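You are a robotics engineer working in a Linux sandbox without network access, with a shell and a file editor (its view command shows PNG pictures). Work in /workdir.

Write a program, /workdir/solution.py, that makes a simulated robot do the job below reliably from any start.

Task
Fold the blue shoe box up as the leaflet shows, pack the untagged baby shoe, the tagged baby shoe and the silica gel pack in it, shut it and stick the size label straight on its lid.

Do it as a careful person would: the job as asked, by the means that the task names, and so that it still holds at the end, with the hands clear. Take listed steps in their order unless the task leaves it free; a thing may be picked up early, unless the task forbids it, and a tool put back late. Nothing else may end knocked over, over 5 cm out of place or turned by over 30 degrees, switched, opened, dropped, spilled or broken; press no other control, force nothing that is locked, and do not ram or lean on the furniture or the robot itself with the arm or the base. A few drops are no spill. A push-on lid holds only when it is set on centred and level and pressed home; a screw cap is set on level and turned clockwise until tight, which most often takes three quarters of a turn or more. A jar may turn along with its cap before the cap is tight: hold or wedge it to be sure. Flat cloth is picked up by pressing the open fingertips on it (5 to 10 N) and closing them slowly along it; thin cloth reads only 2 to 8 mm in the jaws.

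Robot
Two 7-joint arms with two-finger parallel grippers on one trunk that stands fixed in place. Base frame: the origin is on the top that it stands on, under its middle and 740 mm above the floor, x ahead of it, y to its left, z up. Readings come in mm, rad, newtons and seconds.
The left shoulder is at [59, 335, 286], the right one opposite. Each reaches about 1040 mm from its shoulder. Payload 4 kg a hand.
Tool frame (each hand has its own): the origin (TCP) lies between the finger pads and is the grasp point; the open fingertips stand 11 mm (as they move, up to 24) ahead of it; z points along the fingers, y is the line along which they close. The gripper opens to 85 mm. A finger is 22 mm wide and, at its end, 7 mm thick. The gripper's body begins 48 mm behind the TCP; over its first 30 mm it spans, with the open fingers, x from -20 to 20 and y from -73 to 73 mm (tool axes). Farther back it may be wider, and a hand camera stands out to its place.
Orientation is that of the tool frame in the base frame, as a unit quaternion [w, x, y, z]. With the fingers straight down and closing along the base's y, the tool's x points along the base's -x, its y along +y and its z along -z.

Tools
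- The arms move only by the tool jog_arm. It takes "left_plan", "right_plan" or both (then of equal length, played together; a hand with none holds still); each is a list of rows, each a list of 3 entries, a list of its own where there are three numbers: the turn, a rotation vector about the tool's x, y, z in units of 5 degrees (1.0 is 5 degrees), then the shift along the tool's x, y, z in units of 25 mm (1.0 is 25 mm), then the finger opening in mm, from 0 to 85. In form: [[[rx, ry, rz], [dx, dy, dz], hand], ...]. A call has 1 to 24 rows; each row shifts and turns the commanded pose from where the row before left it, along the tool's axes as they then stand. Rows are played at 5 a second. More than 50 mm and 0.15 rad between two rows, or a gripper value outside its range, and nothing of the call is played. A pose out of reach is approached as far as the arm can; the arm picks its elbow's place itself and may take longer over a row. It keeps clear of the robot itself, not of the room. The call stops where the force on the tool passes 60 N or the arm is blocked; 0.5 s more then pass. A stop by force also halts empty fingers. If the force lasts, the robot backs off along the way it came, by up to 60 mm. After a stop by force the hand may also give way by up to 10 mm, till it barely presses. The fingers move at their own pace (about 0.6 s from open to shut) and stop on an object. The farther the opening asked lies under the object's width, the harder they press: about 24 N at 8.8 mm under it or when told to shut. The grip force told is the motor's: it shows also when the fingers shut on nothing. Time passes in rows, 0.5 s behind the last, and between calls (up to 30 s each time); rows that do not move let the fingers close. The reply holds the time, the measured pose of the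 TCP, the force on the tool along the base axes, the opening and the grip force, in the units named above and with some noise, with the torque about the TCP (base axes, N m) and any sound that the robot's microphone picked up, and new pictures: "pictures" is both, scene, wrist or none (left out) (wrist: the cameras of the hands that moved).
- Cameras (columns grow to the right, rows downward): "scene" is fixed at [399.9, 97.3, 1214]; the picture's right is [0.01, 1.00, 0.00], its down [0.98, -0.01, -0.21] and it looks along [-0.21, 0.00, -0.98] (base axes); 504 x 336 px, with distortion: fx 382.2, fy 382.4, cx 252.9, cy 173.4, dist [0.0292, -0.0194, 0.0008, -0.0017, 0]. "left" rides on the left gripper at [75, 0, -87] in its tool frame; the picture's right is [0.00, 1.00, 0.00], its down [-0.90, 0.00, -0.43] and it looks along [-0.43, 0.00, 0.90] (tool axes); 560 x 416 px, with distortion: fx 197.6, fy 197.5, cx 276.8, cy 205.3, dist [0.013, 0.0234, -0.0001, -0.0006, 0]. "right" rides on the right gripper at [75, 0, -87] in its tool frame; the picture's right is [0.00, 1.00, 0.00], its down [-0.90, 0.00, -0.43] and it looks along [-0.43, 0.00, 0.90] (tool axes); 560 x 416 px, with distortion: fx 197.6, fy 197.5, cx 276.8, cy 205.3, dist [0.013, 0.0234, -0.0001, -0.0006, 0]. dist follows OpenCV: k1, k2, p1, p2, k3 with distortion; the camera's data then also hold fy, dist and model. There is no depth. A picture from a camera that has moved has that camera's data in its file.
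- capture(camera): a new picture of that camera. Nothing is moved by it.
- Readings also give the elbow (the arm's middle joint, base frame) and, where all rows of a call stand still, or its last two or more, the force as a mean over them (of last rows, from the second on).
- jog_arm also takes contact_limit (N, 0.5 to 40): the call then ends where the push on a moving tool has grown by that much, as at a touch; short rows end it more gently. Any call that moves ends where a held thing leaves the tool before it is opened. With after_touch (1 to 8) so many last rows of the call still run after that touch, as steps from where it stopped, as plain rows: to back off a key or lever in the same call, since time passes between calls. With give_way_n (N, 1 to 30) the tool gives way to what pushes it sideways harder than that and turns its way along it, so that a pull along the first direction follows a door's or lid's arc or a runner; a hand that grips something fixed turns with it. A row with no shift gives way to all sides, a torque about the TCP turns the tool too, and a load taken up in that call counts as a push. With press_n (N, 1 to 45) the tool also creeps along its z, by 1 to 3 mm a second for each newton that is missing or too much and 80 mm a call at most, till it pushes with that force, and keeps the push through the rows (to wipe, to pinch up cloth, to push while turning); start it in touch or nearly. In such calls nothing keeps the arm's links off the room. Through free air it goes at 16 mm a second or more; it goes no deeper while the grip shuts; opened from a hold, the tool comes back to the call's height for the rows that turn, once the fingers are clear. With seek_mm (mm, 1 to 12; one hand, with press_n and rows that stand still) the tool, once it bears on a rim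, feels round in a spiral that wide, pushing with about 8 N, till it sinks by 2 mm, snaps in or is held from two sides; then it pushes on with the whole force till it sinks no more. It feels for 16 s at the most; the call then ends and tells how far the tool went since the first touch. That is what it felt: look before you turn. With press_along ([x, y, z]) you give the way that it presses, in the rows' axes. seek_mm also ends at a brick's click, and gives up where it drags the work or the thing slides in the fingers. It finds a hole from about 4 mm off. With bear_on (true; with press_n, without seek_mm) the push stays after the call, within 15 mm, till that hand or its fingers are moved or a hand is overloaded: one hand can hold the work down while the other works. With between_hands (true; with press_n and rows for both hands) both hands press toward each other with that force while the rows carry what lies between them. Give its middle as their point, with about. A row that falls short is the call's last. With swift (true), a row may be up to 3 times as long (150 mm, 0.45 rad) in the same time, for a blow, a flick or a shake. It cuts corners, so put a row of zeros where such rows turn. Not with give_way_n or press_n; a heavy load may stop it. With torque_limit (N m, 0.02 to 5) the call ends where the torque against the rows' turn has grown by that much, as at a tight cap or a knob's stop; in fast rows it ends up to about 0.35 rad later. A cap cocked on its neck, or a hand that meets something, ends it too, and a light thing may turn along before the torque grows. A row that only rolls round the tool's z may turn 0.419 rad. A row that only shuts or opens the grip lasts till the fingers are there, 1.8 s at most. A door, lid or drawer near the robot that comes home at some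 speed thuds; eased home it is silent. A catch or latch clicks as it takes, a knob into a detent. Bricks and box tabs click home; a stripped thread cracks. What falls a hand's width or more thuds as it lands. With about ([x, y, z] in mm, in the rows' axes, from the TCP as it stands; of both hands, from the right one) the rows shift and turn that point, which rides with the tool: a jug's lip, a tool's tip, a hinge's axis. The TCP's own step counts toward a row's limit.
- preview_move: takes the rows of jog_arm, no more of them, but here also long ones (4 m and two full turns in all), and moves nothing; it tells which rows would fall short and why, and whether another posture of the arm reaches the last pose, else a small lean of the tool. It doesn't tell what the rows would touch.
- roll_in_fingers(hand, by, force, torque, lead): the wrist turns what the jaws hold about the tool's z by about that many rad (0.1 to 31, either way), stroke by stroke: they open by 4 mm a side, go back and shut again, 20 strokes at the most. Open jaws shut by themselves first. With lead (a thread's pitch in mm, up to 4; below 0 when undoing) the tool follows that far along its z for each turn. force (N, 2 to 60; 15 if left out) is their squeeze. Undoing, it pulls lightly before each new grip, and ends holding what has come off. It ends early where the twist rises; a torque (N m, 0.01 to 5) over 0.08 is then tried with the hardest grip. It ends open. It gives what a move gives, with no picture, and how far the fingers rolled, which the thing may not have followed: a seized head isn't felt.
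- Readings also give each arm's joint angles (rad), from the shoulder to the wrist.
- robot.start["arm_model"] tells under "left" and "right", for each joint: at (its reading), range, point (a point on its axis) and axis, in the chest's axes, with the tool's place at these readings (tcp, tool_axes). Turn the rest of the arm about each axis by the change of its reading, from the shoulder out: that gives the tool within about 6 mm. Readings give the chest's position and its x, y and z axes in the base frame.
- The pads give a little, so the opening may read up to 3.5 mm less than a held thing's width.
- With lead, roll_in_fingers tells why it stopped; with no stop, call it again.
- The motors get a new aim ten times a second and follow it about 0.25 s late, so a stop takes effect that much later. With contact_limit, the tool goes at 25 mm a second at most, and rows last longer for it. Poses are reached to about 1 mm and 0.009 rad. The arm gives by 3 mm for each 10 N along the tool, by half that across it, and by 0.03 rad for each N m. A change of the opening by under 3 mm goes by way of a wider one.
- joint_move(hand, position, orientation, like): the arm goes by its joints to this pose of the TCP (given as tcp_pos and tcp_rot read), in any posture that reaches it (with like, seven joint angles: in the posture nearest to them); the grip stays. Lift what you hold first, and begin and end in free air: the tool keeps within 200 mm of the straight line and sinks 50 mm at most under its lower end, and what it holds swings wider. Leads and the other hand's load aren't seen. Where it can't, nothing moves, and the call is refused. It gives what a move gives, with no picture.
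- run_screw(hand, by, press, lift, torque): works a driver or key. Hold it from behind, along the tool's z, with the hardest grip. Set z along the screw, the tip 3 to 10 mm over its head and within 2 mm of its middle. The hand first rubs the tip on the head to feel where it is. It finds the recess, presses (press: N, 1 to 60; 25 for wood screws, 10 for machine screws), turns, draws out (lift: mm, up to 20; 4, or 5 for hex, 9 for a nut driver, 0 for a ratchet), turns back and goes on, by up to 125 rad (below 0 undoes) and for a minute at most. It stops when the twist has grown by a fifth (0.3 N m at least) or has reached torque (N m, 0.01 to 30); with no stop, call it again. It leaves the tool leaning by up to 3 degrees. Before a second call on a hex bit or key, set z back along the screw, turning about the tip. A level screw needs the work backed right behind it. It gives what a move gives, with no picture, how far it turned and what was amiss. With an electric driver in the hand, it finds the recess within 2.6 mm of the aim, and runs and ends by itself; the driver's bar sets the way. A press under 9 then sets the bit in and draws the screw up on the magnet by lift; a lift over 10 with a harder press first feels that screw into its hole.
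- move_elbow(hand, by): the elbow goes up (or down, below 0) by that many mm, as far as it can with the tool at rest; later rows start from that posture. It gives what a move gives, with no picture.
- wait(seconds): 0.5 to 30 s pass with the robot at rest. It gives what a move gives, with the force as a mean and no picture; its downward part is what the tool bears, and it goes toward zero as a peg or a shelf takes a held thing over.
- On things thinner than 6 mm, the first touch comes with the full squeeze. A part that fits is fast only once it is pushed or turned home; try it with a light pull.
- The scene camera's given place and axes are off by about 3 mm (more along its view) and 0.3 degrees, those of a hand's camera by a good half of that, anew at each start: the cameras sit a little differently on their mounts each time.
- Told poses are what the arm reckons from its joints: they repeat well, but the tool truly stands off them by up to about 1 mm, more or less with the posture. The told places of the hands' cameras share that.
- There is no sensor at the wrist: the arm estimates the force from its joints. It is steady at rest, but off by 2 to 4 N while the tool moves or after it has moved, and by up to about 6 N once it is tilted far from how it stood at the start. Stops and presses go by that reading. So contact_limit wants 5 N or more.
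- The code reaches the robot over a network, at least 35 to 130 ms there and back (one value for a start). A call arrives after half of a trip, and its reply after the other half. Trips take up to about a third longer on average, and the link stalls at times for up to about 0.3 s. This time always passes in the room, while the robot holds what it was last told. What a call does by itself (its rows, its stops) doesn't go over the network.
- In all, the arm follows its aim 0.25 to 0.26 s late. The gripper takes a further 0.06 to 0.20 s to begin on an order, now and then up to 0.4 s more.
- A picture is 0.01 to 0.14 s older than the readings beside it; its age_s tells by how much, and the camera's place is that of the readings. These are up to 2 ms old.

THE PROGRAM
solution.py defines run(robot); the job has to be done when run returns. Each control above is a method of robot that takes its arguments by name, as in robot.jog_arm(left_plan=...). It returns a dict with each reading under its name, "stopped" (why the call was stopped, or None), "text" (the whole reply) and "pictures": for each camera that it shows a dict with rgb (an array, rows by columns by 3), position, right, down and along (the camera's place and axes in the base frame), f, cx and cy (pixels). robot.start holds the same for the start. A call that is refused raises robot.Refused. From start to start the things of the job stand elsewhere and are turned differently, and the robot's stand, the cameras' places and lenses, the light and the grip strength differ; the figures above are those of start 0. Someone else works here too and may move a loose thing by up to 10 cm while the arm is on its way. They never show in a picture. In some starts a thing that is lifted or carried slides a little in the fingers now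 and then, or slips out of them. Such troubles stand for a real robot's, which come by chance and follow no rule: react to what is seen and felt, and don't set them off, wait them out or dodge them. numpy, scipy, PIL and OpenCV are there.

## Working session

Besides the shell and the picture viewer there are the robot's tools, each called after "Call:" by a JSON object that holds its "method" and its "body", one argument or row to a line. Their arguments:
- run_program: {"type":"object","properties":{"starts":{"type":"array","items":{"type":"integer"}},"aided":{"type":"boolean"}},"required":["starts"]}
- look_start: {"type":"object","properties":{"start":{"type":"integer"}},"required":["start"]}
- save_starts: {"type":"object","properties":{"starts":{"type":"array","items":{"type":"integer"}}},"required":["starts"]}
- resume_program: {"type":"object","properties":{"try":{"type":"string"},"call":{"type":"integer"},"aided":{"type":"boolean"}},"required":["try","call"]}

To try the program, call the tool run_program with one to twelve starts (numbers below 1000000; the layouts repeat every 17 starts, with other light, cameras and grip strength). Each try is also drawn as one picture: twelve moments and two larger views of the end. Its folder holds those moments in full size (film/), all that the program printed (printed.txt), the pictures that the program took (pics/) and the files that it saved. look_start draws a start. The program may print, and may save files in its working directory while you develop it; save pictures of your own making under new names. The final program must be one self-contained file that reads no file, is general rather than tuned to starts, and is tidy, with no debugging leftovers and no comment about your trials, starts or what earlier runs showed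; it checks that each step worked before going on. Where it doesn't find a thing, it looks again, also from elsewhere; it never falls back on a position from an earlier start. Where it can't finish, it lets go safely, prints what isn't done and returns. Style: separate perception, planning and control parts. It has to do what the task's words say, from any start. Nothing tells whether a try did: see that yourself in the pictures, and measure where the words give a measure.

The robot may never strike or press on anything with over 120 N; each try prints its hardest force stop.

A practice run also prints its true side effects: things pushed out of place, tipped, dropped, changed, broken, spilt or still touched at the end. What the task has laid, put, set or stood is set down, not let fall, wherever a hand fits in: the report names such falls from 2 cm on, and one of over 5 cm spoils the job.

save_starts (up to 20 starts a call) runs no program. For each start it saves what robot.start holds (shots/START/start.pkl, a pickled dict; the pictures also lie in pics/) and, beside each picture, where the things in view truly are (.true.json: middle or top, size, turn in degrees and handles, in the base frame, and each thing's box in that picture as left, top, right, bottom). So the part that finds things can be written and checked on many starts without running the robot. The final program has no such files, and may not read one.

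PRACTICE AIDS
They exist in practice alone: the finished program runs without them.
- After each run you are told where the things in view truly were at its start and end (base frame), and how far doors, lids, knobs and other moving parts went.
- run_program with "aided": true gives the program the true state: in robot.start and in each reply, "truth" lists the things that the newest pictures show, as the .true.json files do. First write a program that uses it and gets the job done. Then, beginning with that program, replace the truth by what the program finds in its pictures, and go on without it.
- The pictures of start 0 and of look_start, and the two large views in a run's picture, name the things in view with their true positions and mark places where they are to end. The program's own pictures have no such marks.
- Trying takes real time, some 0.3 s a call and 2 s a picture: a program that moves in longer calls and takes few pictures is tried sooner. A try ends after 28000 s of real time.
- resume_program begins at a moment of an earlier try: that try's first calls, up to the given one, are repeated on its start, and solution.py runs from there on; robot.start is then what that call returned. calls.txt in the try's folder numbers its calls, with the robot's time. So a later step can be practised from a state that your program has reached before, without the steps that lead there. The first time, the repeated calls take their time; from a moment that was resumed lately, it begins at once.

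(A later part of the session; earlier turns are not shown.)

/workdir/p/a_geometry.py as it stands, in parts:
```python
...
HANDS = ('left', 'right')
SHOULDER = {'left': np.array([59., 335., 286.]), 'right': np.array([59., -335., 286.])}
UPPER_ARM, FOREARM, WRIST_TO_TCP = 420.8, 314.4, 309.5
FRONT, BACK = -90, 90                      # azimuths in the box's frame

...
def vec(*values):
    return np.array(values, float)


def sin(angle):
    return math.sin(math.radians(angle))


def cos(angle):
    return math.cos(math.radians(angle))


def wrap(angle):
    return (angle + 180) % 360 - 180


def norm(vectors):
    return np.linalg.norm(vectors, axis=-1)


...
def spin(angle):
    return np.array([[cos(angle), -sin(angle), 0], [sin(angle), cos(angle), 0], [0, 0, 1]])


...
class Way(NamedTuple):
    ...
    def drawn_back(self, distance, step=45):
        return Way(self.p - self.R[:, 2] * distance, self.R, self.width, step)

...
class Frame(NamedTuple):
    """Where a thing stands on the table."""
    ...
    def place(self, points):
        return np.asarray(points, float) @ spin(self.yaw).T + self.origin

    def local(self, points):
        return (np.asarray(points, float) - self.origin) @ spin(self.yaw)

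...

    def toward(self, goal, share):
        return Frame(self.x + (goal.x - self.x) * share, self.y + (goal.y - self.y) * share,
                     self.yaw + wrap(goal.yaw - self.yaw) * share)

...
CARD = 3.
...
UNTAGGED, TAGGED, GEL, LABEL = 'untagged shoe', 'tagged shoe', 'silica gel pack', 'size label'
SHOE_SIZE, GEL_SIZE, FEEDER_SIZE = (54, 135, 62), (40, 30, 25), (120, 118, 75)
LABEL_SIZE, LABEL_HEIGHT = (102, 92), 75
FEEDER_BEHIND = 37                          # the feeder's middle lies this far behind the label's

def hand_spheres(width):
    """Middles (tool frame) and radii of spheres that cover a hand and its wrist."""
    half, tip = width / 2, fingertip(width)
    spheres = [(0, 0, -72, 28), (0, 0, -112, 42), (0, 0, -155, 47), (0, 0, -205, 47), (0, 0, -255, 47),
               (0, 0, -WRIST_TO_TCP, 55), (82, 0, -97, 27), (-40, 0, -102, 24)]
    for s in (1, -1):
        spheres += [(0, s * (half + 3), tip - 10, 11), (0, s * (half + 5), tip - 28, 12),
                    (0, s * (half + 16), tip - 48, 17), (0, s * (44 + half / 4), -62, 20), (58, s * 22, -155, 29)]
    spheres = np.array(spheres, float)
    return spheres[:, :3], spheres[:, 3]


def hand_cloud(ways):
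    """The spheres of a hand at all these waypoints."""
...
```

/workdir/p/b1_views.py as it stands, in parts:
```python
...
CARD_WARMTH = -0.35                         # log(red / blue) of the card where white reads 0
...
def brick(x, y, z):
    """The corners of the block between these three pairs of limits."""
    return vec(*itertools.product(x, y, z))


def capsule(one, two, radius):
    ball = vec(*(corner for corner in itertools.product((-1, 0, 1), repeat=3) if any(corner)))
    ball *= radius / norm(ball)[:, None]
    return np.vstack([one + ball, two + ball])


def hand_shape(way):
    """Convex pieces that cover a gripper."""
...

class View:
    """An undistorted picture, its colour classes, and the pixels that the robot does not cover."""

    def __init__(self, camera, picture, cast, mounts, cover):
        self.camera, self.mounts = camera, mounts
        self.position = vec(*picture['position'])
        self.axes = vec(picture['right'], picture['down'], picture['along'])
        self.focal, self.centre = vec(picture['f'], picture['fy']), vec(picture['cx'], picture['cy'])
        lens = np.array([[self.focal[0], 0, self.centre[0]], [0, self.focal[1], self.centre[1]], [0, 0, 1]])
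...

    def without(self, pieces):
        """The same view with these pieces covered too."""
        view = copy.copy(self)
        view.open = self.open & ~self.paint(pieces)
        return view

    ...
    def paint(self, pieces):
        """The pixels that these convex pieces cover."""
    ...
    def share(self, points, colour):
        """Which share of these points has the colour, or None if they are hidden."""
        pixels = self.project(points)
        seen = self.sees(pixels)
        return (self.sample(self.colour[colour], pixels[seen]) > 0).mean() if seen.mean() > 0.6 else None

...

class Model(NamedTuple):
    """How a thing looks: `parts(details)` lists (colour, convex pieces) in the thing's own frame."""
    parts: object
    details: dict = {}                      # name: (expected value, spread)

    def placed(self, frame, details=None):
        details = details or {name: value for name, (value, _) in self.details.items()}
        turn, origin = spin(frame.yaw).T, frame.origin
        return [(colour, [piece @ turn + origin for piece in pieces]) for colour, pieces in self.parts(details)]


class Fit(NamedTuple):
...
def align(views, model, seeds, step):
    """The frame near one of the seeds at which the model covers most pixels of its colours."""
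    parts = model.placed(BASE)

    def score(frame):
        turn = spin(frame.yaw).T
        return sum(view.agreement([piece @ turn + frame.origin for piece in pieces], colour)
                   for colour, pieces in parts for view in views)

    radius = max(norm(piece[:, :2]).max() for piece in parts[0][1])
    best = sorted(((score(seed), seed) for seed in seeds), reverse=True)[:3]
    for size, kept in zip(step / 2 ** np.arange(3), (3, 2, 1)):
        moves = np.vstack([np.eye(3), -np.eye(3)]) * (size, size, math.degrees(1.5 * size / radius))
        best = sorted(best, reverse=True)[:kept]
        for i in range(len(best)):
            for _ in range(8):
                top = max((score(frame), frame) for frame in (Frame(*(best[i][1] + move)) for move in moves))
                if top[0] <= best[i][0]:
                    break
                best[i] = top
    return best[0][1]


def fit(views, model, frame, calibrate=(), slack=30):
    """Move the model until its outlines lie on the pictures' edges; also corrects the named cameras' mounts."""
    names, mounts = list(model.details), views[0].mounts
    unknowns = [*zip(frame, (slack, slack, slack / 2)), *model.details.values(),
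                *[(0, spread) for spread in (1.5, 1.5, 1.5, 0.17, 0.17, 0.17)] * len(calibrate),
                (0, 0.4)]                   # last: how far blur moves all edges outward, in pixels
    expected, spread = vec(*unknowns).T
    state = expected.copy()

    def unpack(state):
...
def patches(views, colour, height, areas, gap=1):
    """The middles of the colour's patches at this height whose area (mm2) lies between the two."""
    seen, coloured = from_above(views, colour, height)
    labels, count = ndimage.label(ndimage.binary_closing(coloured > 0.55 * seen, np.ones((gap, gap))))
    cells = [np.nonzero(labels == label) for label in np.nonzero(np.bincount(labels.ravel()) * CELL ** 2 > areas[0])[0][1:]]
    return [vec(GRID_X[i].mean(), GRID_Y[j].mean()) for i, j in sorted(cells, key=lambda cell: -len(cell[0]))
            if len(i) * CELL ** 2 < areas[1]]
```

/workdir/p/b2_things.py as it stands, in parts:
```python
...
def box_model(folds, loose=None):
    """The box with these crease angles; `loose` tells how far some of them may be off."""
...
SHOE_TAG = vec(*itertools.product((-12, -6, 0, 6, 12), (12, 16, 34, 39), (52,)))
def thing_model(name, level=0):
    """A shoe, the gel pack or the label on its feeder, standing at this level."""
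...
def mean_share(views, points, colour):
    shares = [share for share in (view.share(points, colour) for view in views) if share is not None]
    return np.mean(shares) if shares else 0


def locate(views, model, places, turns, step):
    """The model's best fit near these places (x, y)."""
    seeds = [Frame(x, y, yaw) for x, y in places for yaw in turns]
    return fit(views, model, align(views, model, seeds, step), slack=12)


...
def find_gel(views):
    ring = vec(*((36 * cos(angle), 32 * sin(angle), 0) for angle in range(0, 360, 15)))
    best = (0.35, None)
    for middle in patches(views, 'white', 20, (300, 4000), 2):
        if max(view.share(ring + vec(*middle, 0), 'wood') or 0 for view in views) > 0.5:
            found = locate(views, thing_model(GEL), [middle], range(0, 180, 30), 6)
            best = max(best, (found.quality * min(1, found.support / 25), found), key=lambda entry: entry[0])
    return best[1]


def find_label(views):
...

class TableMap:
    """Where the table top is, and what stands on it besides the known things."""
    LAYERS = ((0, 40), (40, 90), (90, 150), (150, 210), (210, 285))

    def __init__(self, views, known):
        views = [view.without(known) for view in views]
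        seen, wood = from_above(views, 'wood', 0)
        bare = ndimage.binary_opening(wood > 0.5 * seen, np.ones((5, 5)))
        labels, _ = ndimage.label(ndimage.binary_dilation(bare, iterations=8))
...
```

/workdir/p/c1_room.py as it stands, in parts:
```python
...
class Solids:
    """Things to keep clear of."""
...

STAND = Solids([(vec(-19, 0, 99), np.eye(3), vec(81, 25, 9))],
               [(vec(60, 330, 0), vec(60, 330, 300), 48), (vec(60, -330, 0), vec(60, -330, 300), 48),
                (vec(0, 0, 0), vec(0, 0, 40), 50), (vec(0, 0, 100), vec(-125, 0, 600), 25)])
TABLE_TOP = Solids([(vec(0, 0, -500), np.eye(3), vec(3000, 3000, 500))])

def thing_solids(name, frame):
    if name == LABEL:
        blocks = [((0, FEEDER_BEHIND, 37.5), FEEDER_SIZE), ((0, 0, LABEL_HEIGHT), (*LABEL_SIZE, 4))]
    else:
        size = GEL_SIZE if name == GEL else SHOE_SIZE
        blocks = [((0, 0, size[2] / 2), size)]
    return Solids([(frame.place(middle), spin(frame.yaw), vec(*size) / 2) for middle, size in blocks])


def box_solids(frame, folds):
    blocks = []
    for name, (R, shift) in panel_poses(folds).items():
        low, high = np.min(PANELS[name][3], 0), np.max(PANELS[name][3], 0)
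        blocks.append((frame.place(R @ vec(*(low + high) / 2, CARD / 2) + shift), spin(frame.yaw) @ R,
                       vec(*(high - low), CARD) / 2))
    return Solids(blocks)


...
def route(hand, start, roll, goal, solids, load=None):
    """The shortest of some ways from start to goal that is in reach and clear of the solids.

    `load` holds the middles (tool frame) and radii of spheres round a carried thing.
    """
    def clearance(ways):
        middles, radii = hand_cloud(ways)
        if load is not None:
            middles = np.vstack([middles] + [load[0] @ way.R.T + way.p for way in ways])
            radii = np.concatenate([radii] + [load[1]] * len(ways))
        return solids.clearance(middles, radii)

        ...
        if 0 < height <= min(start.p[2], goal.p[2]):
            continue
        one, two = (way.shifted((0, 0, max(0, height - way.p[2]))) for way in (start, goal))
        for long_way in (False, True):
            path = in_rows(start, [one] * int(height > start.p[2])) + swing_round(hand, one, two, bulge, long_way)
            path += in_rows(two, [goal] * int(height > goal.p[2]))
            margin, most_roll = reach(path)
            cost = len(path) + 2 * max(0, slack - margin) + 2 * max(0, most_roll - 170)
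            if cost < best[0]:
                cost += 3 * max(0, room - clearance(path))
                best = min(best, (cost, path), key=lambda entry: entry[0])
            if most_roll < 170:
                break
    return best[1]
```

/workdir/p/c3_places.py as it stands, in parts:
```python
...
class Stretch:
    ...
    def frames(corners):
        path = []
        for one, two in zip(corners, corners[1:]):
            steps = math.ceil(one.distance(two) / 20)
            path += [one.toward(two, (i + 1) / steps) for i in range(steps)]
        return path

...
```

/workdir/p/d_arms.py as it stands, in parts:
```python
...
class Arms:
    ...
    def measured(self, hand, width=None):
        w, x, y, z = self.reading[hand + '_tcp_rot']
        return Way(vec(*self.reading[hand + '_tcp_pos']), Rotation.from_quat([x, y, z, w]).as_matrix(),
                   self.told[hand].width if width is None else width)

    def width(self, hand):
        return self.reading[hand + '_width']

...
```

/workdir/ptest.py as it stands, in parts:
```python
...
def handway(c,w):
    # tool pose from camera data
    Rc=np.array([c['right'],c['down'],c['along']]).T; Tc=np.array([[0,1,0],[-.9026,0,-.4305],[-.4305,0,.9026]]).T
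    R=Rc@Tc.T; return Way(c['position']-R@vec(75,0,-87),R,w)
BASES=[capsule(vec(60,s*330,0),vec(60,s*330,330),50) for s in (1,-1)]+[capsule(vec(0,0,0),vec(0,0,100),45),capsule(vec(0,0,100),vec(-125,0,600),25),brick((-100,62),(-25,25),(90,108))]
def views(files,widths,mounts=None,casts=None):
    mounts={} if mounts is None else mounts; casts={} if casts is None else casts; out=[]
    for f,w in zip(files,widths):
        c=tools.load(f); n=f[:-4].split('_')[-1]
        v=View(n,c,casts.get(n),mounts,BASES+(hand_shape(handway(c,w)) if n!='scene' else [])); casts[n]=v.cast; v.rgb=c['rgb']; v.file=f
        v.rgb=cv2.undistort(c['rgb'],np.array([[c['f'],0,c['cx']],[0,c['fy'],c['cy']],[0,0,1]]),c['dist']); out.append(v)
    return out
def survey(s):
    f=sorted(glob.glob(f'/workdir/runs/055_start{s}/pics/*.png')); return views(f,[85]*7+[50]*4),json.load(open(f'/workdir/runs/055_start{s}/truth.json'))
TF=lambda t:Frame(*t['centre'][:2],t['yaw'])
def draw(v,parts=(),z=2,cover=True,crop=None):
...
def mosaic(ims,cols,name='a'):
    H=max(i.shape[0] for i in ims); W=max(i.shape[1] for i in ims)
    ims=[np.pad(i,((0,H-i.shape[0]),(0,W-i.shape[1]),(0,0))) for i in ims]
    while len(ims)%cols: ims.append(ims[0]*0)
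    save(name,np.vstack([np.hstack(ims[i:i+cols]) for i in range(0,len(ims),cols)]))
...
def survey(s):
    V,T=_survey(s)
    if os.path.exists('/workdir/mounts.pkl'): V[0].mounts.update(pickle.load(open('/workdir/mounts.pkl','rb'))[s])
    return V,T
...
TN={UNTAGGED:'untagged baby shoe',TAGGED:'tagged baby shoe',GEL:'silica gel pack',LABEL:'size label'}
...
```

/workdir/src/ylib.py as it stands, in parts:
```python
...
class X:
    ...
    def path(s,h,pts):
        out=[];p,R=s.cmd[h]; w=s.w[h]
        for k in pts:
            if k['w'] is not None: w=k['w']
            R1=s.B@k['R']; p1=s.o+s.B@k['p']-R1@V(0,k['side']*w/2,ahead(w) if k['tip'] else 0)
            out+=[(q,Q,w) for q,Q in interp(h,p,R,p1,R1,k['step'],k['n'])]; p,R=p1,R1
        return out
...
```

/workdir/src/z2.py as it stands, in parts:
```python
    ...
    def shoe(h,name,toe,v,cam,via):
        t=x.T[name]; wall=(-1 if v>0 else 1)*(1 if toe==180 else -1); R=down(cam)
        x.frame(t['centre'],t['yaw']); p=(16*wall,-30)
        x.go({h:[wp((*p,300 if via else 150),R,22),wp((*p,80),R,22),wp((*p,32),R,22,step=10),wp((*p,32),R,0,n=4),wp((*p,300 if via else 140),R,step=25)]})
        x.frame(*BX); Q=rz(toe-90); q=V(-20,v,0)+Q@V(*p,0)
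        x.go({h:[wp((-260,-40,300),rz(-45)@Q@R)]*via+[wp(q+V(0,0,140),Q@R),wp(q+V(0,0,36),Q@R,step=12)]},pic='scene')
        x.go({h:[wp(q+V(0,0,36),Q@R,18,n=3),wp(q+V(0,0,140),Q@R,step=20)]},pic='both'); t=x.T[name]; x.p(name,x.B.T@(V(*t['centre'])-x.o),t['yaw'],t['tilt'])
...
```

View /workdir/v/a.png

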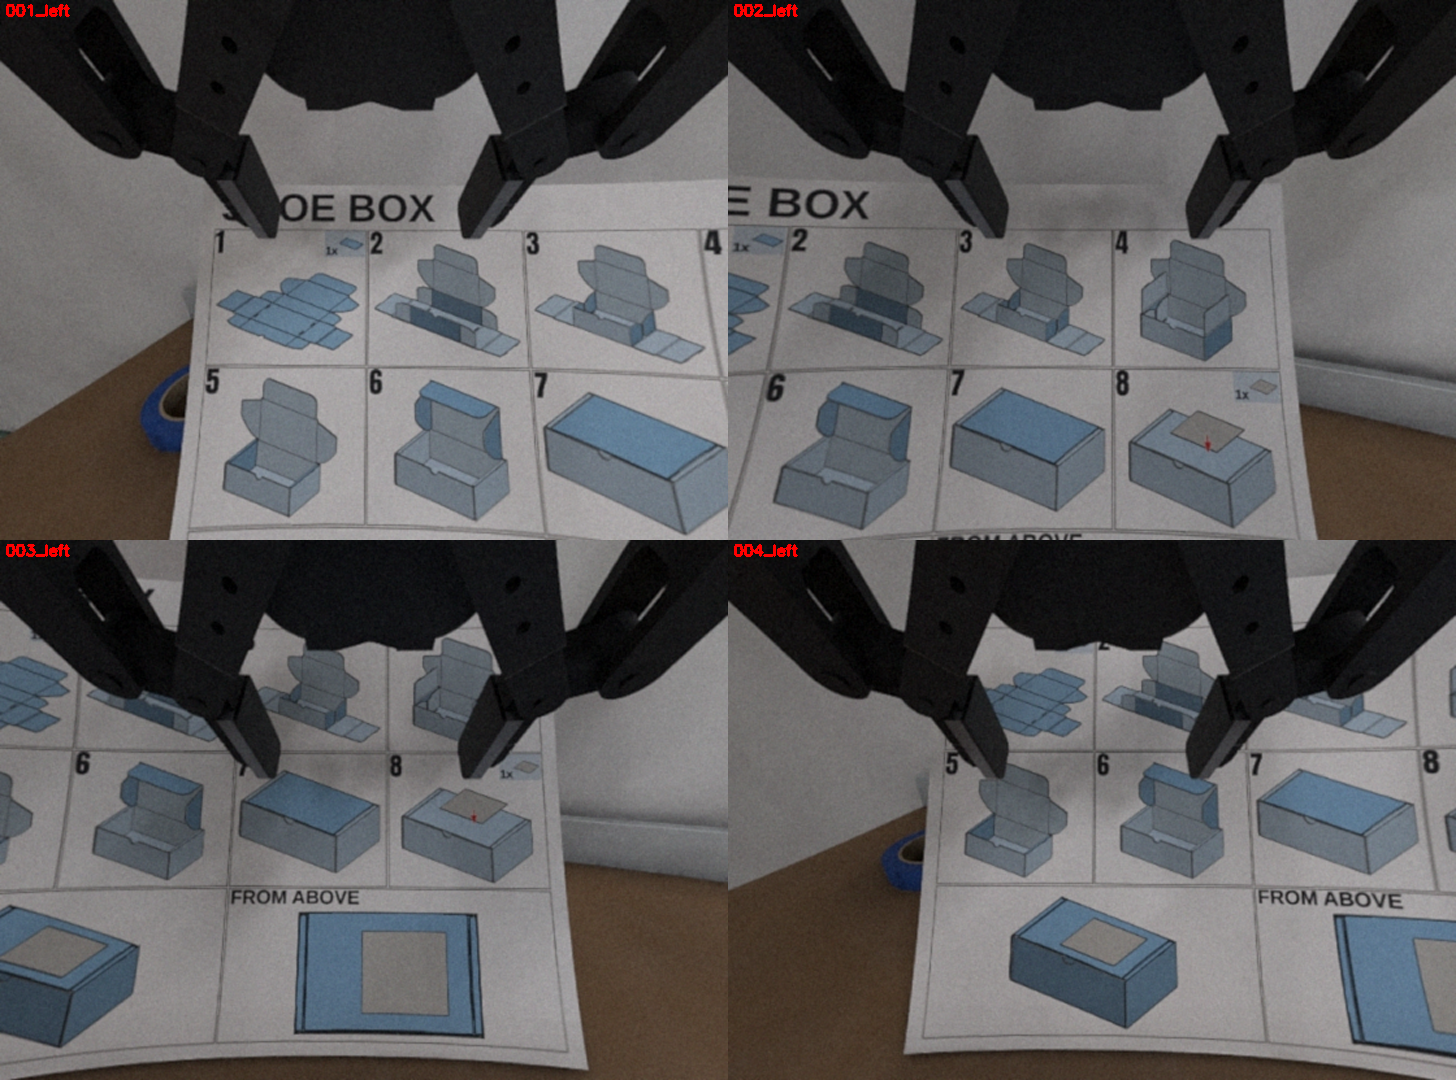

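```bash
cd /workdir; mkdir -p dev; mv p/x_survey.py dev/; python3 - <<'E'
import re
def sub(f,a,b,n=1):
    s=open(f).read(); assert s.count(a)>=1,(f,a); open(f,'w').write(s.replace(a,b) if n==0 else s.replace(a,b,n))
# geometry
sub('p/a_geometry.py',"""FRONT, BACK = -90, 90  ""","""STAND_RODS = [(np.array(one, float), np.array(two, float), radius) for one, two, radius in (
    ((60, 330, 0), (60, 330, 300), 48), ((60, -330, 0), (60, -330, 300), 48),
    ((0, 0, 0), (0, 0, 40), 50), ((0, 0, 100), (-125, 0, 600), 25))]
FRONT, BACK = -90, 90  """)
sub('p/a_geometry.py',"""    def toward(self, goal, share):""","""    def frame(self, inner):
        return Frame(*self.place(inner.origin)[:2], wrap(self.yaw + inner.yaw))

    def toward(self, goal, share):""")
sub('p/c1_room.py',"""STAND = Solids([(vec(-19, 0, 99), np.eye(3), vec(81, 25, 9))],
               [(vec(60, 330, 0), vec(60, 330, 300), 48), (vec(60, -330, 0), vec(60, -330, 300), 48),
                (vec(0, 0, 0), vec(0, 0, 40), 50), (vec(0, 0, 100), vec(-125, 0, 600), 25)])""","""STAND = Solids([(vec(-19, 0, 99), np.eye(3), vec(81, 25, 9))], STAND_RODS)""")
# views
s=open('p/b1_views.py').read()
a=s.index('class View:'); b=s.index('    def without(self, pieces):')
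s=s[:a]+'''def robot_shape(arms, camera):
    """Convex pieces that cover the robot as it stands, for this camera."""
    pieces = [capsule(*rod) for rod in STAND_RODS]
    pieces += [capsule(vec(0, 0, 0), vec(0, 0, 100), 45), brick((-100, 62), (-25, 25), (90, 108))]
    for hand in HANDS:
        way, elbow = arms.measured(hand, np.clip(arms.width(hand), 0, 85)), vec(*arms.reading[hand + '_elbow'])
        wrist = way.drawn_back(WRIST_TO_TCP).p
        pieces += hand_shape(way) + [capsule(wrist, elbow, 68), capsule(elbow, SHOULDER[hand], 72)]
        if hand != camera:
            pieces += [capsule(way.drawn_back(135).p, wrist, 56)]
            pieces += [block @ way.R.T + way.p for block in (brick((-64, 112), (-26, 26), (-128, -72)),
                                                             brick((20, 88), (-52, 52), (-185, -125)))]
    return pieces


class View:
    """An undistorted picture, its colour classes, and the pixels that the robot does not cover."""

    def __init__(self, camera, picture, cast, mounts, cover):
        self.camera, self.mounts = camera, mounts
        self.position = vec(*picture['position'])
        self.axes = vec(picture['right'], picture['down'], picture['along'])
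        self.focal, self.centre = vec(picture['f'], picture['fy']), vec(picture['cx'], picture['cy'])
        lens = np.array([[self.focal[0], 0, self.centre[0]], [0, self.focal[1], self.centre[1]], [0, 0, 1]])
        rgb = cv2.undistort(np.float32(picture['rgb']) + 4, lens, vec(*picture['dist']))
        self.size = rgb.shape[:2]
        self.open = ndimage.binary_erosion(rgb.min(2) > 3.9, iterations=2) & ~self.paint(cover)
        red, green, blue = np.log(np.maximum(cv2.GaussianBlur(rgb, (0, 0), 0.7), 4)).transpose(2, 0, 1)
        self.warmth, self.light, self.plain = red - blue, (red + green + blue) / 3, green - (red + blue) / 2 < 0.12
        self.colour = self.classes(cast)

    def classes(self, cast):
        """For each colour a picture that is positive inside its class and negative outside."""
        warmth = self.warmth - cast
        wood = (warmth > 0.34) & (warmth < 0.74) & (self.light > 3.4) & self.plain
        table = wood & self.open
        table_warmth, table_light = np.median([warmth[table], self.light[table]], 1) if table.sum() > 500 else (0.5, 4.6)
        light = self.light - table_light
        return {'wood': np.float32(wood) - 0.5,
                'card': np.minimum((-0.17 - warmth) / 0.25, np.where(self.plain, 2 * (light + 0.8), -0.5)),
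                'orange': (warmth - table_warmth - 0.22) / 0.3,
                'white': np.minimum(np.minimum(0.25 - warmth, warmth + 0.2) / 0.15, (light - 0.05) / 0.3),
                'grey': np.minimum(np.minimum(0.2 - warmth, warmth + 0.25) / 0.15, (0.05 - light) / 0.3),
                'dark': np.minimum((-0.4 - light) / 0.6, (0.65 - warmth) / 0.2)}

'''+s[b:]
s=s.replace('''class Model(NamedTuple):''','''class Eyes:
    """Takes pictures, and keeps what has been learnt of each camera: its colour cast and how it is mounted."""

    def __init__(self, arms):
        self.arms, self.casts, self.mounts = arms, {}, {}

    def view(self, camera, picture=None):
        picture = picture or self.arms.picture(camera)
        return View(camera, picture, self.casts.get(camera, 0), self.mounts, robot_shape(self.arms, camera))

    def views(self, cameras):
        return [self.view(camera) for camera in cameras]

    def balance(self, views):
        """Take each camera's colour cast from the commonest blue in its views, which is the card's."""
        for camera in {view.camera for view in views}:
            blues = np.concatenate([view.warmth[view.open & view.plain & (view.warmth < -0.15) & (view.light > 4.7)]
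                                    for view in views if view.camera == camera])
            if len(blues) > 1000:
                counts, warmths = np.histogram(blues, np.arange(-0.7, -0.14, 0.01))
                self.casts[camera] = warmths[ndimage.gaussian_filter1d(counts * 1., 1.5).argmax()] + 0.005 - CARD_WARMTH
        for view in views:
            view.colour = view.classes(self.casts.get(view.camera, 0))


class Model(NamedTuple):''')
s=s.replace('''"""The frame near one of the seeds at which the model covers most pixels of its colours."""''','''"""A few frames near the seeds at which the model covers most pixels of its colours, the best first."""''')
s=s.replace('''    best = sorted(((score(seed), seed) for seed in seeds), reverse=True)[:3]
    for size, kept in zip(step / 2 ** np.arange(3), (3, 2, 1)):
        moves = np.vstack([np.eye(3), -np.eye(3)]) * (size, size, math.degrees(1.5 * size / radius))
        best = sorted(best, reverse=True)[:kept]
        for i in range(len(best)):''','''    best = [(score(seed), seed) for seed in seeds]
    for size, kept in zip(step / 2 ** np.arange(3), (4, 3, 3)):
        moves = np.vstack([np.eye(3), -np.eye(3)]) * (size, size, math.degrees(1.5 * size / radius))
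        ranked, best = sorted(best, reverse=True), []
        for entry in ranked:
            if len(best) < kept and all(abs(wrap(entry[1].yaw - frame.yaw)) > 20 or norm(entry[1].origin - frame.origin) > 4 * step
                                        for _, frame in best):
                best.append(entry)
        for i in range(len(best)):''')
s=s.replace("    return best[0][1]\n\n\ndef fit","    return [frame for _, frame in sorted(best, reverse=True)]\n\n\ndef fit")
open('p/b1_views.py','w').write(s)
s=open('p/b2_things.py').read()
a=s.index('def locate('); b=s.index('class TableMap:')
s=s[:a]+'''def locate(views, model, seeds, step):
    """The model's best fit near any of these frames."""
    return max((fit(views, model, frame, slack=12) for frame in align(views, model, seeds, step)),
               key=lambda found: found.quality * found.support)


def turned_round(places, step, turn=360):
    return [Frame(x, y, yaw) for x, y in places for yaw in range(0, turn, step)]


def find_blank(views):
    fits = [locate(views, box_model({}), [seed.frame(Frame(0, -55, 0)) for seed in turned_round([middle], 15)], 24)
            for middle in patches(views, 'card', CARD, (25000, 200000), 3)[:2]]
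    return max((found for found in fits if found.quality > 0.45), key=lambda found: found.support, default=None)


def find_shoes(views, level=0):
    """The shoes in view, each with the share of white where a tag would lie."""
    model, shoes = thing_model(TAGGED, level), []
    for middle in patches(views, 'orange', level + 30, (700, 24000), 3)[:5]:
        places = [middle + shift for shift in itertools.product((-25, 0, 25), repeat=2)]
        for _ in range(2):
            taken = [piece for shoe, _ in shoes for piece in model.placed(shoe.frame)[0][1]]
            found = locate([view.without(taken) for view in views], model, turned_round(places, 30), 10)
            if found.quality < 0.3 or found.support < 20:
                break
            shoes.append((found, mean_share(views, found.frame.place(SHOE_TAG + (0, 0, level)), 'white')))
    return sorted(shoes, key=lambda shoe: -shoe[0].quality)[:2]


def find_gel(views):
    ring = vec(*((36 * cos(angle), 32 * sin(angle), 0) for angle in range(0, 360, 15)))
    fits = [locate(views, thing_model(GEL), turned_round([middle], 30, 180), 6)
            for middle in patches(views, 'white', 20, (300, 4000), 2)
            if max(view.share(ring + vec(*middle, 0), 'wood') or 0 for view in views) > 0.5]
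    return [(found, found.quality * min(1, found.support / 25)) for found in fits]


def find_label(views):
    feeder_top = vec(*itertools.product(range(-45, 46, 15), (58, 70, 82), (LABEL_HEIGHT,)))
    fits = [locate(views, thing_model(LABEL), turned_round([middle], 15), 12)
            for middle in patches(views, 'white', LABEL_HEIGHT, (2500, 16000), 4)]
    return [(found, found.quality * min(1, found.support / 40) * mean_share(views, found.frame.place(feeder_top), 'grey'))
            for found in fits]


def find_thing(name, views):
    """Fits that may be this thing, each with a score from 0 to 1, the likeliest first."""
    if name in (GEL, LABEL):
        scored = find_gel(views) if name == GEL else find_label(views)
    else:
        scored = [(found, min(1, 1.5 * found.quality) * (1 if (tag > 0.35) == (name == TAGGED) else 0.5))
                  for found, tag in find_shoes(views)]
    return sorted((entry for entry in scored if entry[1] > 0.2), key=lambda entry: -entry[1])


def likeliest_fold(views, frame, folds, crease, angles):
    """That one of the angles at which the crease makes the box look most like the views."""
    def agreement(angle):
        pieces = box_model({**folds, crease: angle}).placed(frame)[0][1]
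        return sum(view.agreement(pieces, 'card') for view in views) - 3 * abs(angle - folds.get(crease, 0))

    return max(angles, key=agreement)


def thing_shape(name, frame):
    """Convex pieces that cover a thing generously."""
    return [frame.place(brick(*zip(-vec(*size) / 2 - 10, vec(*size) / 2 + 10)) + middle) for middle, size in thing_blocks(name)]


'''+s[b:]
open('p/b2_things.py','w').write(s)
sub('p/a_geometry.py',"""def hand_spheres(width):""",'''def thing_blocks(name):
    """Middle and size of the blocks that a thing fills, in its own frame."""
    if name == LABEL:
        return [((0, FEEDER_BEHIND, FEEDER_SIZE[2] / 2), FEEDER_SIZE), ((0, 0, LABEL_HEIGHT), (*LABEL_SIZE, 4))]
    size = GEL_SIZE if name == GEL else SHOE_SIZE
    return [((0, 0, size[2] / 2), size)]


def hand_spheres(width):''')
s=open('p/c1_room.py').read()
a=s.index('def thing_solids'); b=s.index('def box_solids')
s=s[:a]+'''def thing_solids(name, frame):
    return Solids([(frame.place(middle), spin(frame.yaw), vec(*size) / 2) for middle, size in thing_blocks(name)])


'''+s[b:]
s=s.replace('''"""The shortest of some ways from start to goal that is in reach and clear of the solids.

    `load` holds the middles (tool frame) and radii of spheres round a carried thing.''','''"""Cost and rows of the shortest of some ways from start to goal that is in reach and clear of the solids.

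    `load` holds the middles (tool frame) and radii of spheres round a carried thing, which is kept low.''')
s=s.replace("            if cost < best[0]:\n                cost += 3","            cost += 0 if load is None else max(0, height - 160) / 4\n            if cost < best[0]:\n                cost += 3")
s=s.replace("                break\n    return best[1]\n","""                break
    return best


def gap_between(paths):
    \"\"\"How near the two hands come while they follow these paths together.\"\"\"
    gaps = []
    for row in range(max(map(len, paths))):
        (one, one_radii), (two, two_radii) = (hand_cloud([path[min(row, len(path) - 1)]]) for path in paths)
        gaps.append((norm(one[:, None] - two) - one_radii[:, None] - two_radii).min())
    return min(gaps)
""")
open('p/c1_room.py','w').write(s.rstrip('\n')+'\n')
# ptest adaptation
s=open('ptest.py').read()
s=s.replace("v=View(n,c,casts.get(n),mounts,BASES+(hand_shape(handway(c,w)) if n!='scene' else [])); casts[n]=v.cast; v.rgb=c['rgb']; v.file=f","v=View(n,c,casts.get(n,0),mounts,BASES+(hand_shape(handway(c,w)) if n!='scene' else [])); v.file=f")
s=s.replace("out.append(v)\n    return out","out.append(v)\n    E=Eyes(None); E.balance(out[:7]); [setattr(v,'colour',v.classes(E.casts.get(v.camera,0))) for v in out]\n    return out")
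open('ptest.py','w').write(s)
E
cat > /tmp/t.py <<'E'
import sys; sys.path.insert(0,'/workdir')
from ptest import *
def err(F,T,per=360): return '(%.1f %.1f %.1f)'%(*T.local(F.origin)[:2],(F.yaw-T.yaw+per/2)%per-per/2)
for s in (0,1,14,26,41,61):
    V,T=survey(s); t=time.time(); b=find_blank(V[:5]); print(s,'blank',err(b.frame,TF(T['blue shoe box'])),'%.2f %.1fs'%(b.quality,time.time()-t))
    for i,n in enumerate((UNTAGGED,TAGGED,GEL,LABEL)):
        o=[]
        for vs in (V[:7],V[7+i:8+i]):
            t=time.time(); r=find_thing(n,vs); o.append(' '.join('%s q%.2f s%.2f'%(err(f.frame,TF(T[TN[n]]),180 if n==GEL else 360),f.quality,sc) for f,sc in r[:2])+' %.1fs'%(time.time()-t))
        print('   ',n[:5],*o,sep=' | ')
E
python3 /tmp/t.py
```

```text
0 blank (0.7 -0.5 0.2) 0.70 1.8s
    | untag | (-0.9 -3.5 0.6) q0.44 s0.66 (-96.5 124.0 122.2) q0.50 s0.37 4.7s | (-0.6 -3.3 0.7) q0.50 s0.76 (-96.5 125.9 121.4) q0.50 s0.38 1.0s
    | tagge | (-0.1 0.9 1.2) q0.50 s0.74 (-158.6 -15.3 -120.4) q0.44 s0.33 3.2s | (0.1 -0.1 1.4) q0.56 s0.84 (-161.5 -14.9 -121.2) q0.46 s0.34 0.5s
    | silic | (0.5 -1.5 0.5) q0.91 s0.91 (-138.1 -115.0 -5.1) q0.37 s0.37 1.2s | (0.1 -2.1 -0.8) q1.00 s1.00 (-130.8 -104.5 45.6) q0.40 s0.35 0.5s
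    | size  | (0.3 -0.4 0.7) q0.73 s0.40 (190.2 517.0 53.9) q0.49 s0.26 2.6s | (-0.6 -0.2 0.0) q0.91 s0.91 0.4s
1 blank (-1.1 0.3 -0.3) 0.97 2.1s
    | untag | (1.8 -2.4 3.3) q0.58 s0.87 (-154.1 -25.9 163.4) q0.59 s0.44 3.6s | (-0.1 0.1 1.0) q0.62 s0.93 (-143.0 -24.8 -176.0) q0.35 s0.52 0.5s
    | tagge | (-0.6 0.4 1.4) q0.59 s0.88 (-141.6 -70.1 -158.7) q0.58 s0.44 2.9s | (0.7 0.4 -0.5) q0.60 s0.90 (-140.0 -71.0 -163.4) q0.79 s0.50 0.5s
    | silic | (-0.5 -0.4 0.3) q0.94 s0.94 0.8s | (-0.5 -0.5 -1.0) q1.00 s1.00 0.0s
    | size  | (-0.7 0.4 -0.7) q0.85 s0.78 2.6s | (-0.8 -0.3 0.5) q0.88 s0.88 0.1s
14 blank (-1.2 -0.4 0.3) 0.86 2.5s
    | untag | (3.5 1.6 -1.9) q0.64 s0.96 (-96.1 -115.2 173.4) q0.53 s0.40 4.6s | (-97.0 -115.0 174.3) q0.84 s1.00 (0.9 0.9 -0.1) q0.70 s1.00 0.8s
    | tagge | (-0.9 -0.5 1.4) q0.53 s0.80 (-83.3 -130.1 -173.9) q0.64 s0.48 2.6s | (-0.3 -0.6 0.9) q0.62 s0.92 (-81.2 -130.0 -173.9) q0.60 s0.45 0.5s
    | silic | (-0.5 -2.9 86.7) q0.55 s0.50 0.3s | (0.0 -0.3 -0.1) q1.00 s1.00 (-166.8 77.4 -21.7) q0.46 s0.29 0.1s
    | size  | (0.6 -1.3 -0.0) q0.82 s0.82 2.5s | (-0.4 -0.2 0.1) q0.99 s0.99 0.2s
26 blank (1.3 -1.0 0.5) 0.96 1.5s
    | untag | (-1.0 -0.8 -0.9) q0.67 s1.00 (112.8 -173.9 63.8) q0.45 s0.34 4.8s | (-0.6 -2.1 -1.2) q0.68 s1.00 0.4s
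    | tagge | (-1.4 -1.7 -1.2) q0.45 s0.67 (107.4 174.6 -65.9) q0.67 s0.50 4.9s | (-2.3 -1.2 0.7) q0.62 s0.94 (106.2 173.0 -67.2) q0.57 s0.42 0.7s
    | silic | (3.9 -0.5 0.6) q0.92 s0.92 (471.0 362.1 17.9) q0.27 s0.23 0.5s | (5.4 -3.5 83.6) q0.73 s0.73 (165.6 213.9 52.0) q0.92 s0.40 0.2s
    | size  | (0.8 -0.7 -0.4) q0.81 s0.72 3.7s | (1.3 0.3 -0.3) q0.99 s0.99 0.1s
41 blank (-0.3 -0.6 0.2) 0.90 1.6s
    | untag | (-2.7 -0.5 2.7) q0.56 s0.84 (165.1 -153.6 82.5) q0.50 s0.38 3.3s | (0.9 -1.0 0.0) q0.71 s1.00 0.4s
    | tagge | (-0.6 0.7 0.5) q0.50 s0.75 (127.6 188.3 -79.3) q0.56 s0.42 2.9s | (0.5 -1.0 0.1) q0.60 s0.90 (130.9 186.4 -77.7) q0.54 s0.41 0.7s
    | silic | (2.0 0.8 -0.4) q0.94 s0.94 (-97.2 25.8 -72.7) q0.34 s0.34 1.2s | (1.5 0.2 -0.0) q1.00 s1.00 (-99.4 22.7 37.2) q0.46 s0.31 0.1s
    | size  | (-1.7 -0.6 0.1) q0.83 s0.83 (268.9 -156.3 -15.7) q0.29 s0.20 2.2s | (-1.3 -0.8 0.0) q0.99 s0.99 0.2s
61 blank (0.7 -0.5 -0.3) 0.79 1.3s
    | untag | (1.1 1.0 -1.3) q0.57 s0.85 (-236.3 -90.4 -98.1) q0.43 s0.32 2.6s | (0.3 -1.1 -0.5) q0.71 s1.00 (-235.6 -91.3 -97.3) q0.58 s0.43 0.5s
    | tagge | (-0.1 -0.4 0.9) q0.43 s0.65 (-127.5 219.8 97.7) q0.57 s0.43 2.5s |  0.1s
    | silic | (-0.5 -1.6 -2.0) q0.91 s0.91 (233.4 240.0 -10.7) q0.48 s0.48 1.5s | (-0.6 -1.3 -0.6) q1.00 s1.00 0.1s
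    | size  | (-0.5 -0.4 0.3) q0.84 s0.79 (359.9 -871.8 -11.3) q0.51 s0.24 6.1s | (-0.8 -0.4 0.3) q0.88 s0.88 0.3s
```

```bash
cd /workdir; cat > /tmp/t5.py <<'E'
import sys; sys.path.insert(0,'/workdir')
from ptest import *
ims=[]
for s,i,n in ((26,9,GEL),(61,8,TAGGED),(14,7,TAGGED)):
    V,T=survey(s); v=V[i]; F=TF(T[TN[n]]); ims.append(draw(v,thing_model(n).placed(F),z=2,crop=(F.x,F.y,20,460)))
    c='white' if n==GEL else 'orange'; im=np.uint8(np.clip(v.colour[c]*128+128,0,255))[...,None].repeat(3,2); im[~v.open]=(0,90,0); w=copy.copy(v); w.rgb=im; ims.append(draw(w,z=2,cover=False,crop=(F.x,F.y,20,460)))
    print(patches([v],c,20 if n==GEL else 30,(300,90000),3),F)
mosaic(ims[::2]+ims[1::2],3)
E
python3 /tmp/t5.py
```

```text
[array([-135.93, -342.27]), array([  11.37, -504.53]), array([ 161. , -417.6]), array([ 231.16, -563.89]), array([ 263.29, -650.94]), array([ -24., -259.]), array([ 427.64, -277.27]), array([ 328.8, -710.8]), array([ 356.67, -688.67])] Frame(x=9.0, y=-506.0, yaw=41.0)
[array([ 214.86, -652.86])] Frame(x=225.0, y=-663.0, yaw=25.0)
[array([ 67.94, 670.12]), array([183.19, 537.31])] Frame(x=166.0, y=528.0, yaw=-116.0)
```

View /workdir/v/a.png

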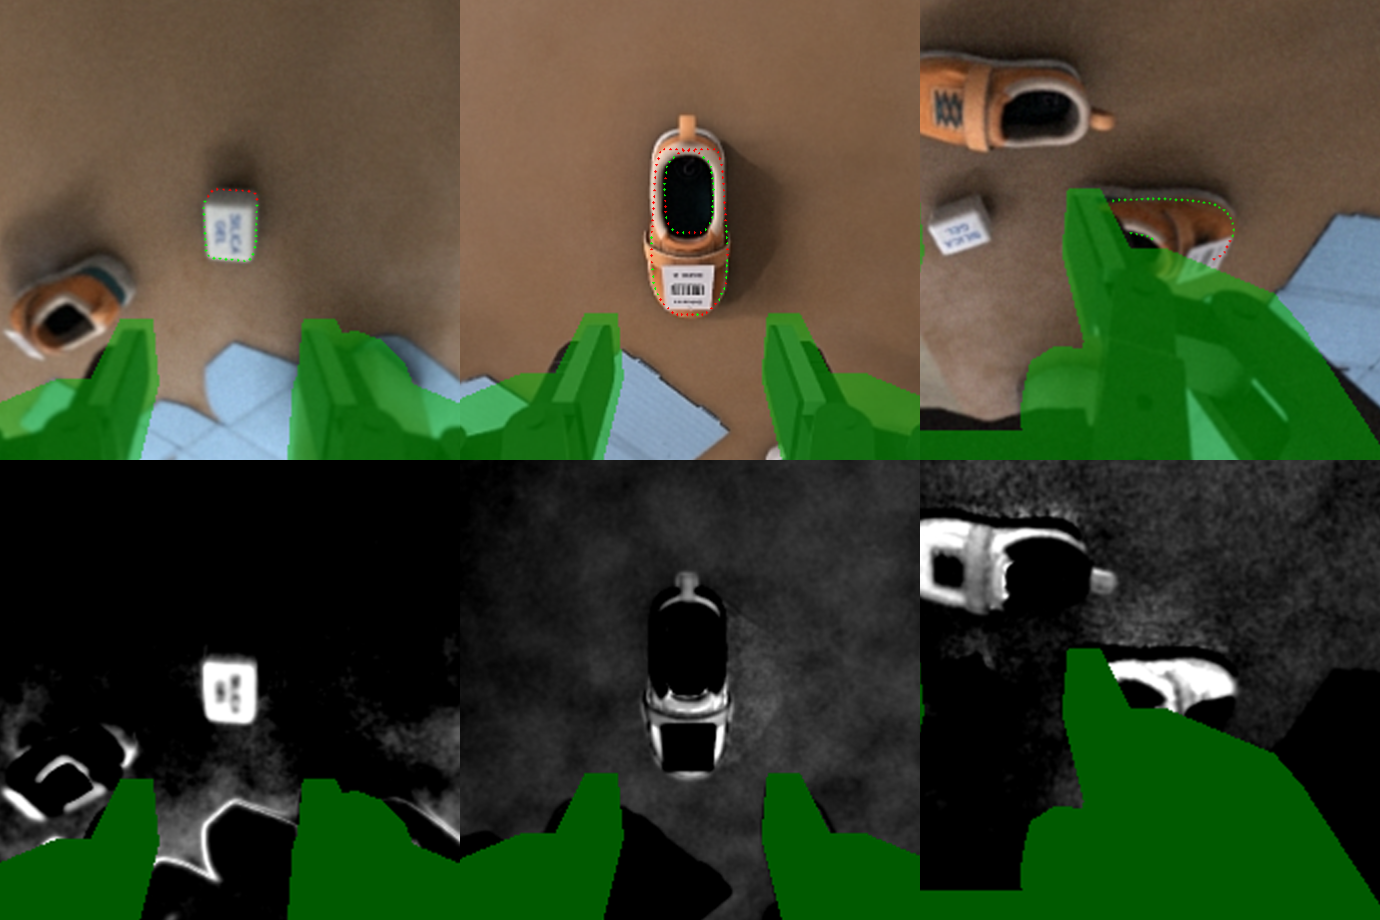

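```bash
cd /workdir; python3 - <<'E'
s=open('p/b1_views.py').read()
a=s.index("        return {'wood'"); b=s.index("    def without(")
s=s[:a]+'''        pale = np.minimum(table_warmth - 0.2 - warmth, warmth + 0.2) / 0.15
        orange, dark = (warmth - table_warmth - 0.22) / 0.3, np.minimum((-0.4 - light) / 0.6, (0.65 - warmth) / 0.2)
        shoe = np.max([orange + 0.2, np.minimum(pale, (warmth + 0.12) / 0.15), (-1.1 - light) / 0.5], 0)
        return {'wood': np.float32(wood) - 0.5, 'pale': pale, 'orange': orange, 'dark': dark,
                'card': np.minimum((-0.17 - warmth) / 0.25, np.where(self.plain, 2 * (light + 0.8), -0.5)),
                'shoe': ndimage.grey_closing(shoe, 5),
                'white': np.minimum(np.minimum(0.25 - warmth, warmth + 0.2) / 0.15, (light - 0.05) / 0.3),
                'grey': np.minimum(np.minimum(0.2 - warmth, warmth + 0.25) / 0.15, (0.05 - light) / 0.3)}

'''+s[b:]
open('p/b1_views.py','w').write(s)
E
cat > /tmp/t5.py <<'E'
import sys; sys.path.insert(0,'/workdir')
from ptest import *
rows=[[] for _ in range(6)]
for s in (0,1,14,26,41,61):
  V,T=survey(s)
  for k,(i,n) in enumerate(((7,UNTAGGED),(8,TAGGED),(9,GEL))):
    v=V[i]; F=TF(T[TN[n]]); c='pale' if n==GEL else 'shoe'; z,sz=(3,170) if n==GEL else (1.6,230)
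    rows[2*k].append(draw(v,z=z,crop=(F.x,F.y,20,sz)))
    im=np.uint8(np.clip(v.colour[c]*100+128+40*np.sign(v.colour[c]),0,255))[...,None].repeat(3,2); w=copy.copy(v); w.rgb=im; rows[2*k+1].append(draw(w,z=z,crop=(F.x,F.y,20,sz)))
mosaic(sum(rows,[]),6)
E
python3 /tmp/t5.py
```

```text
(no output)
```

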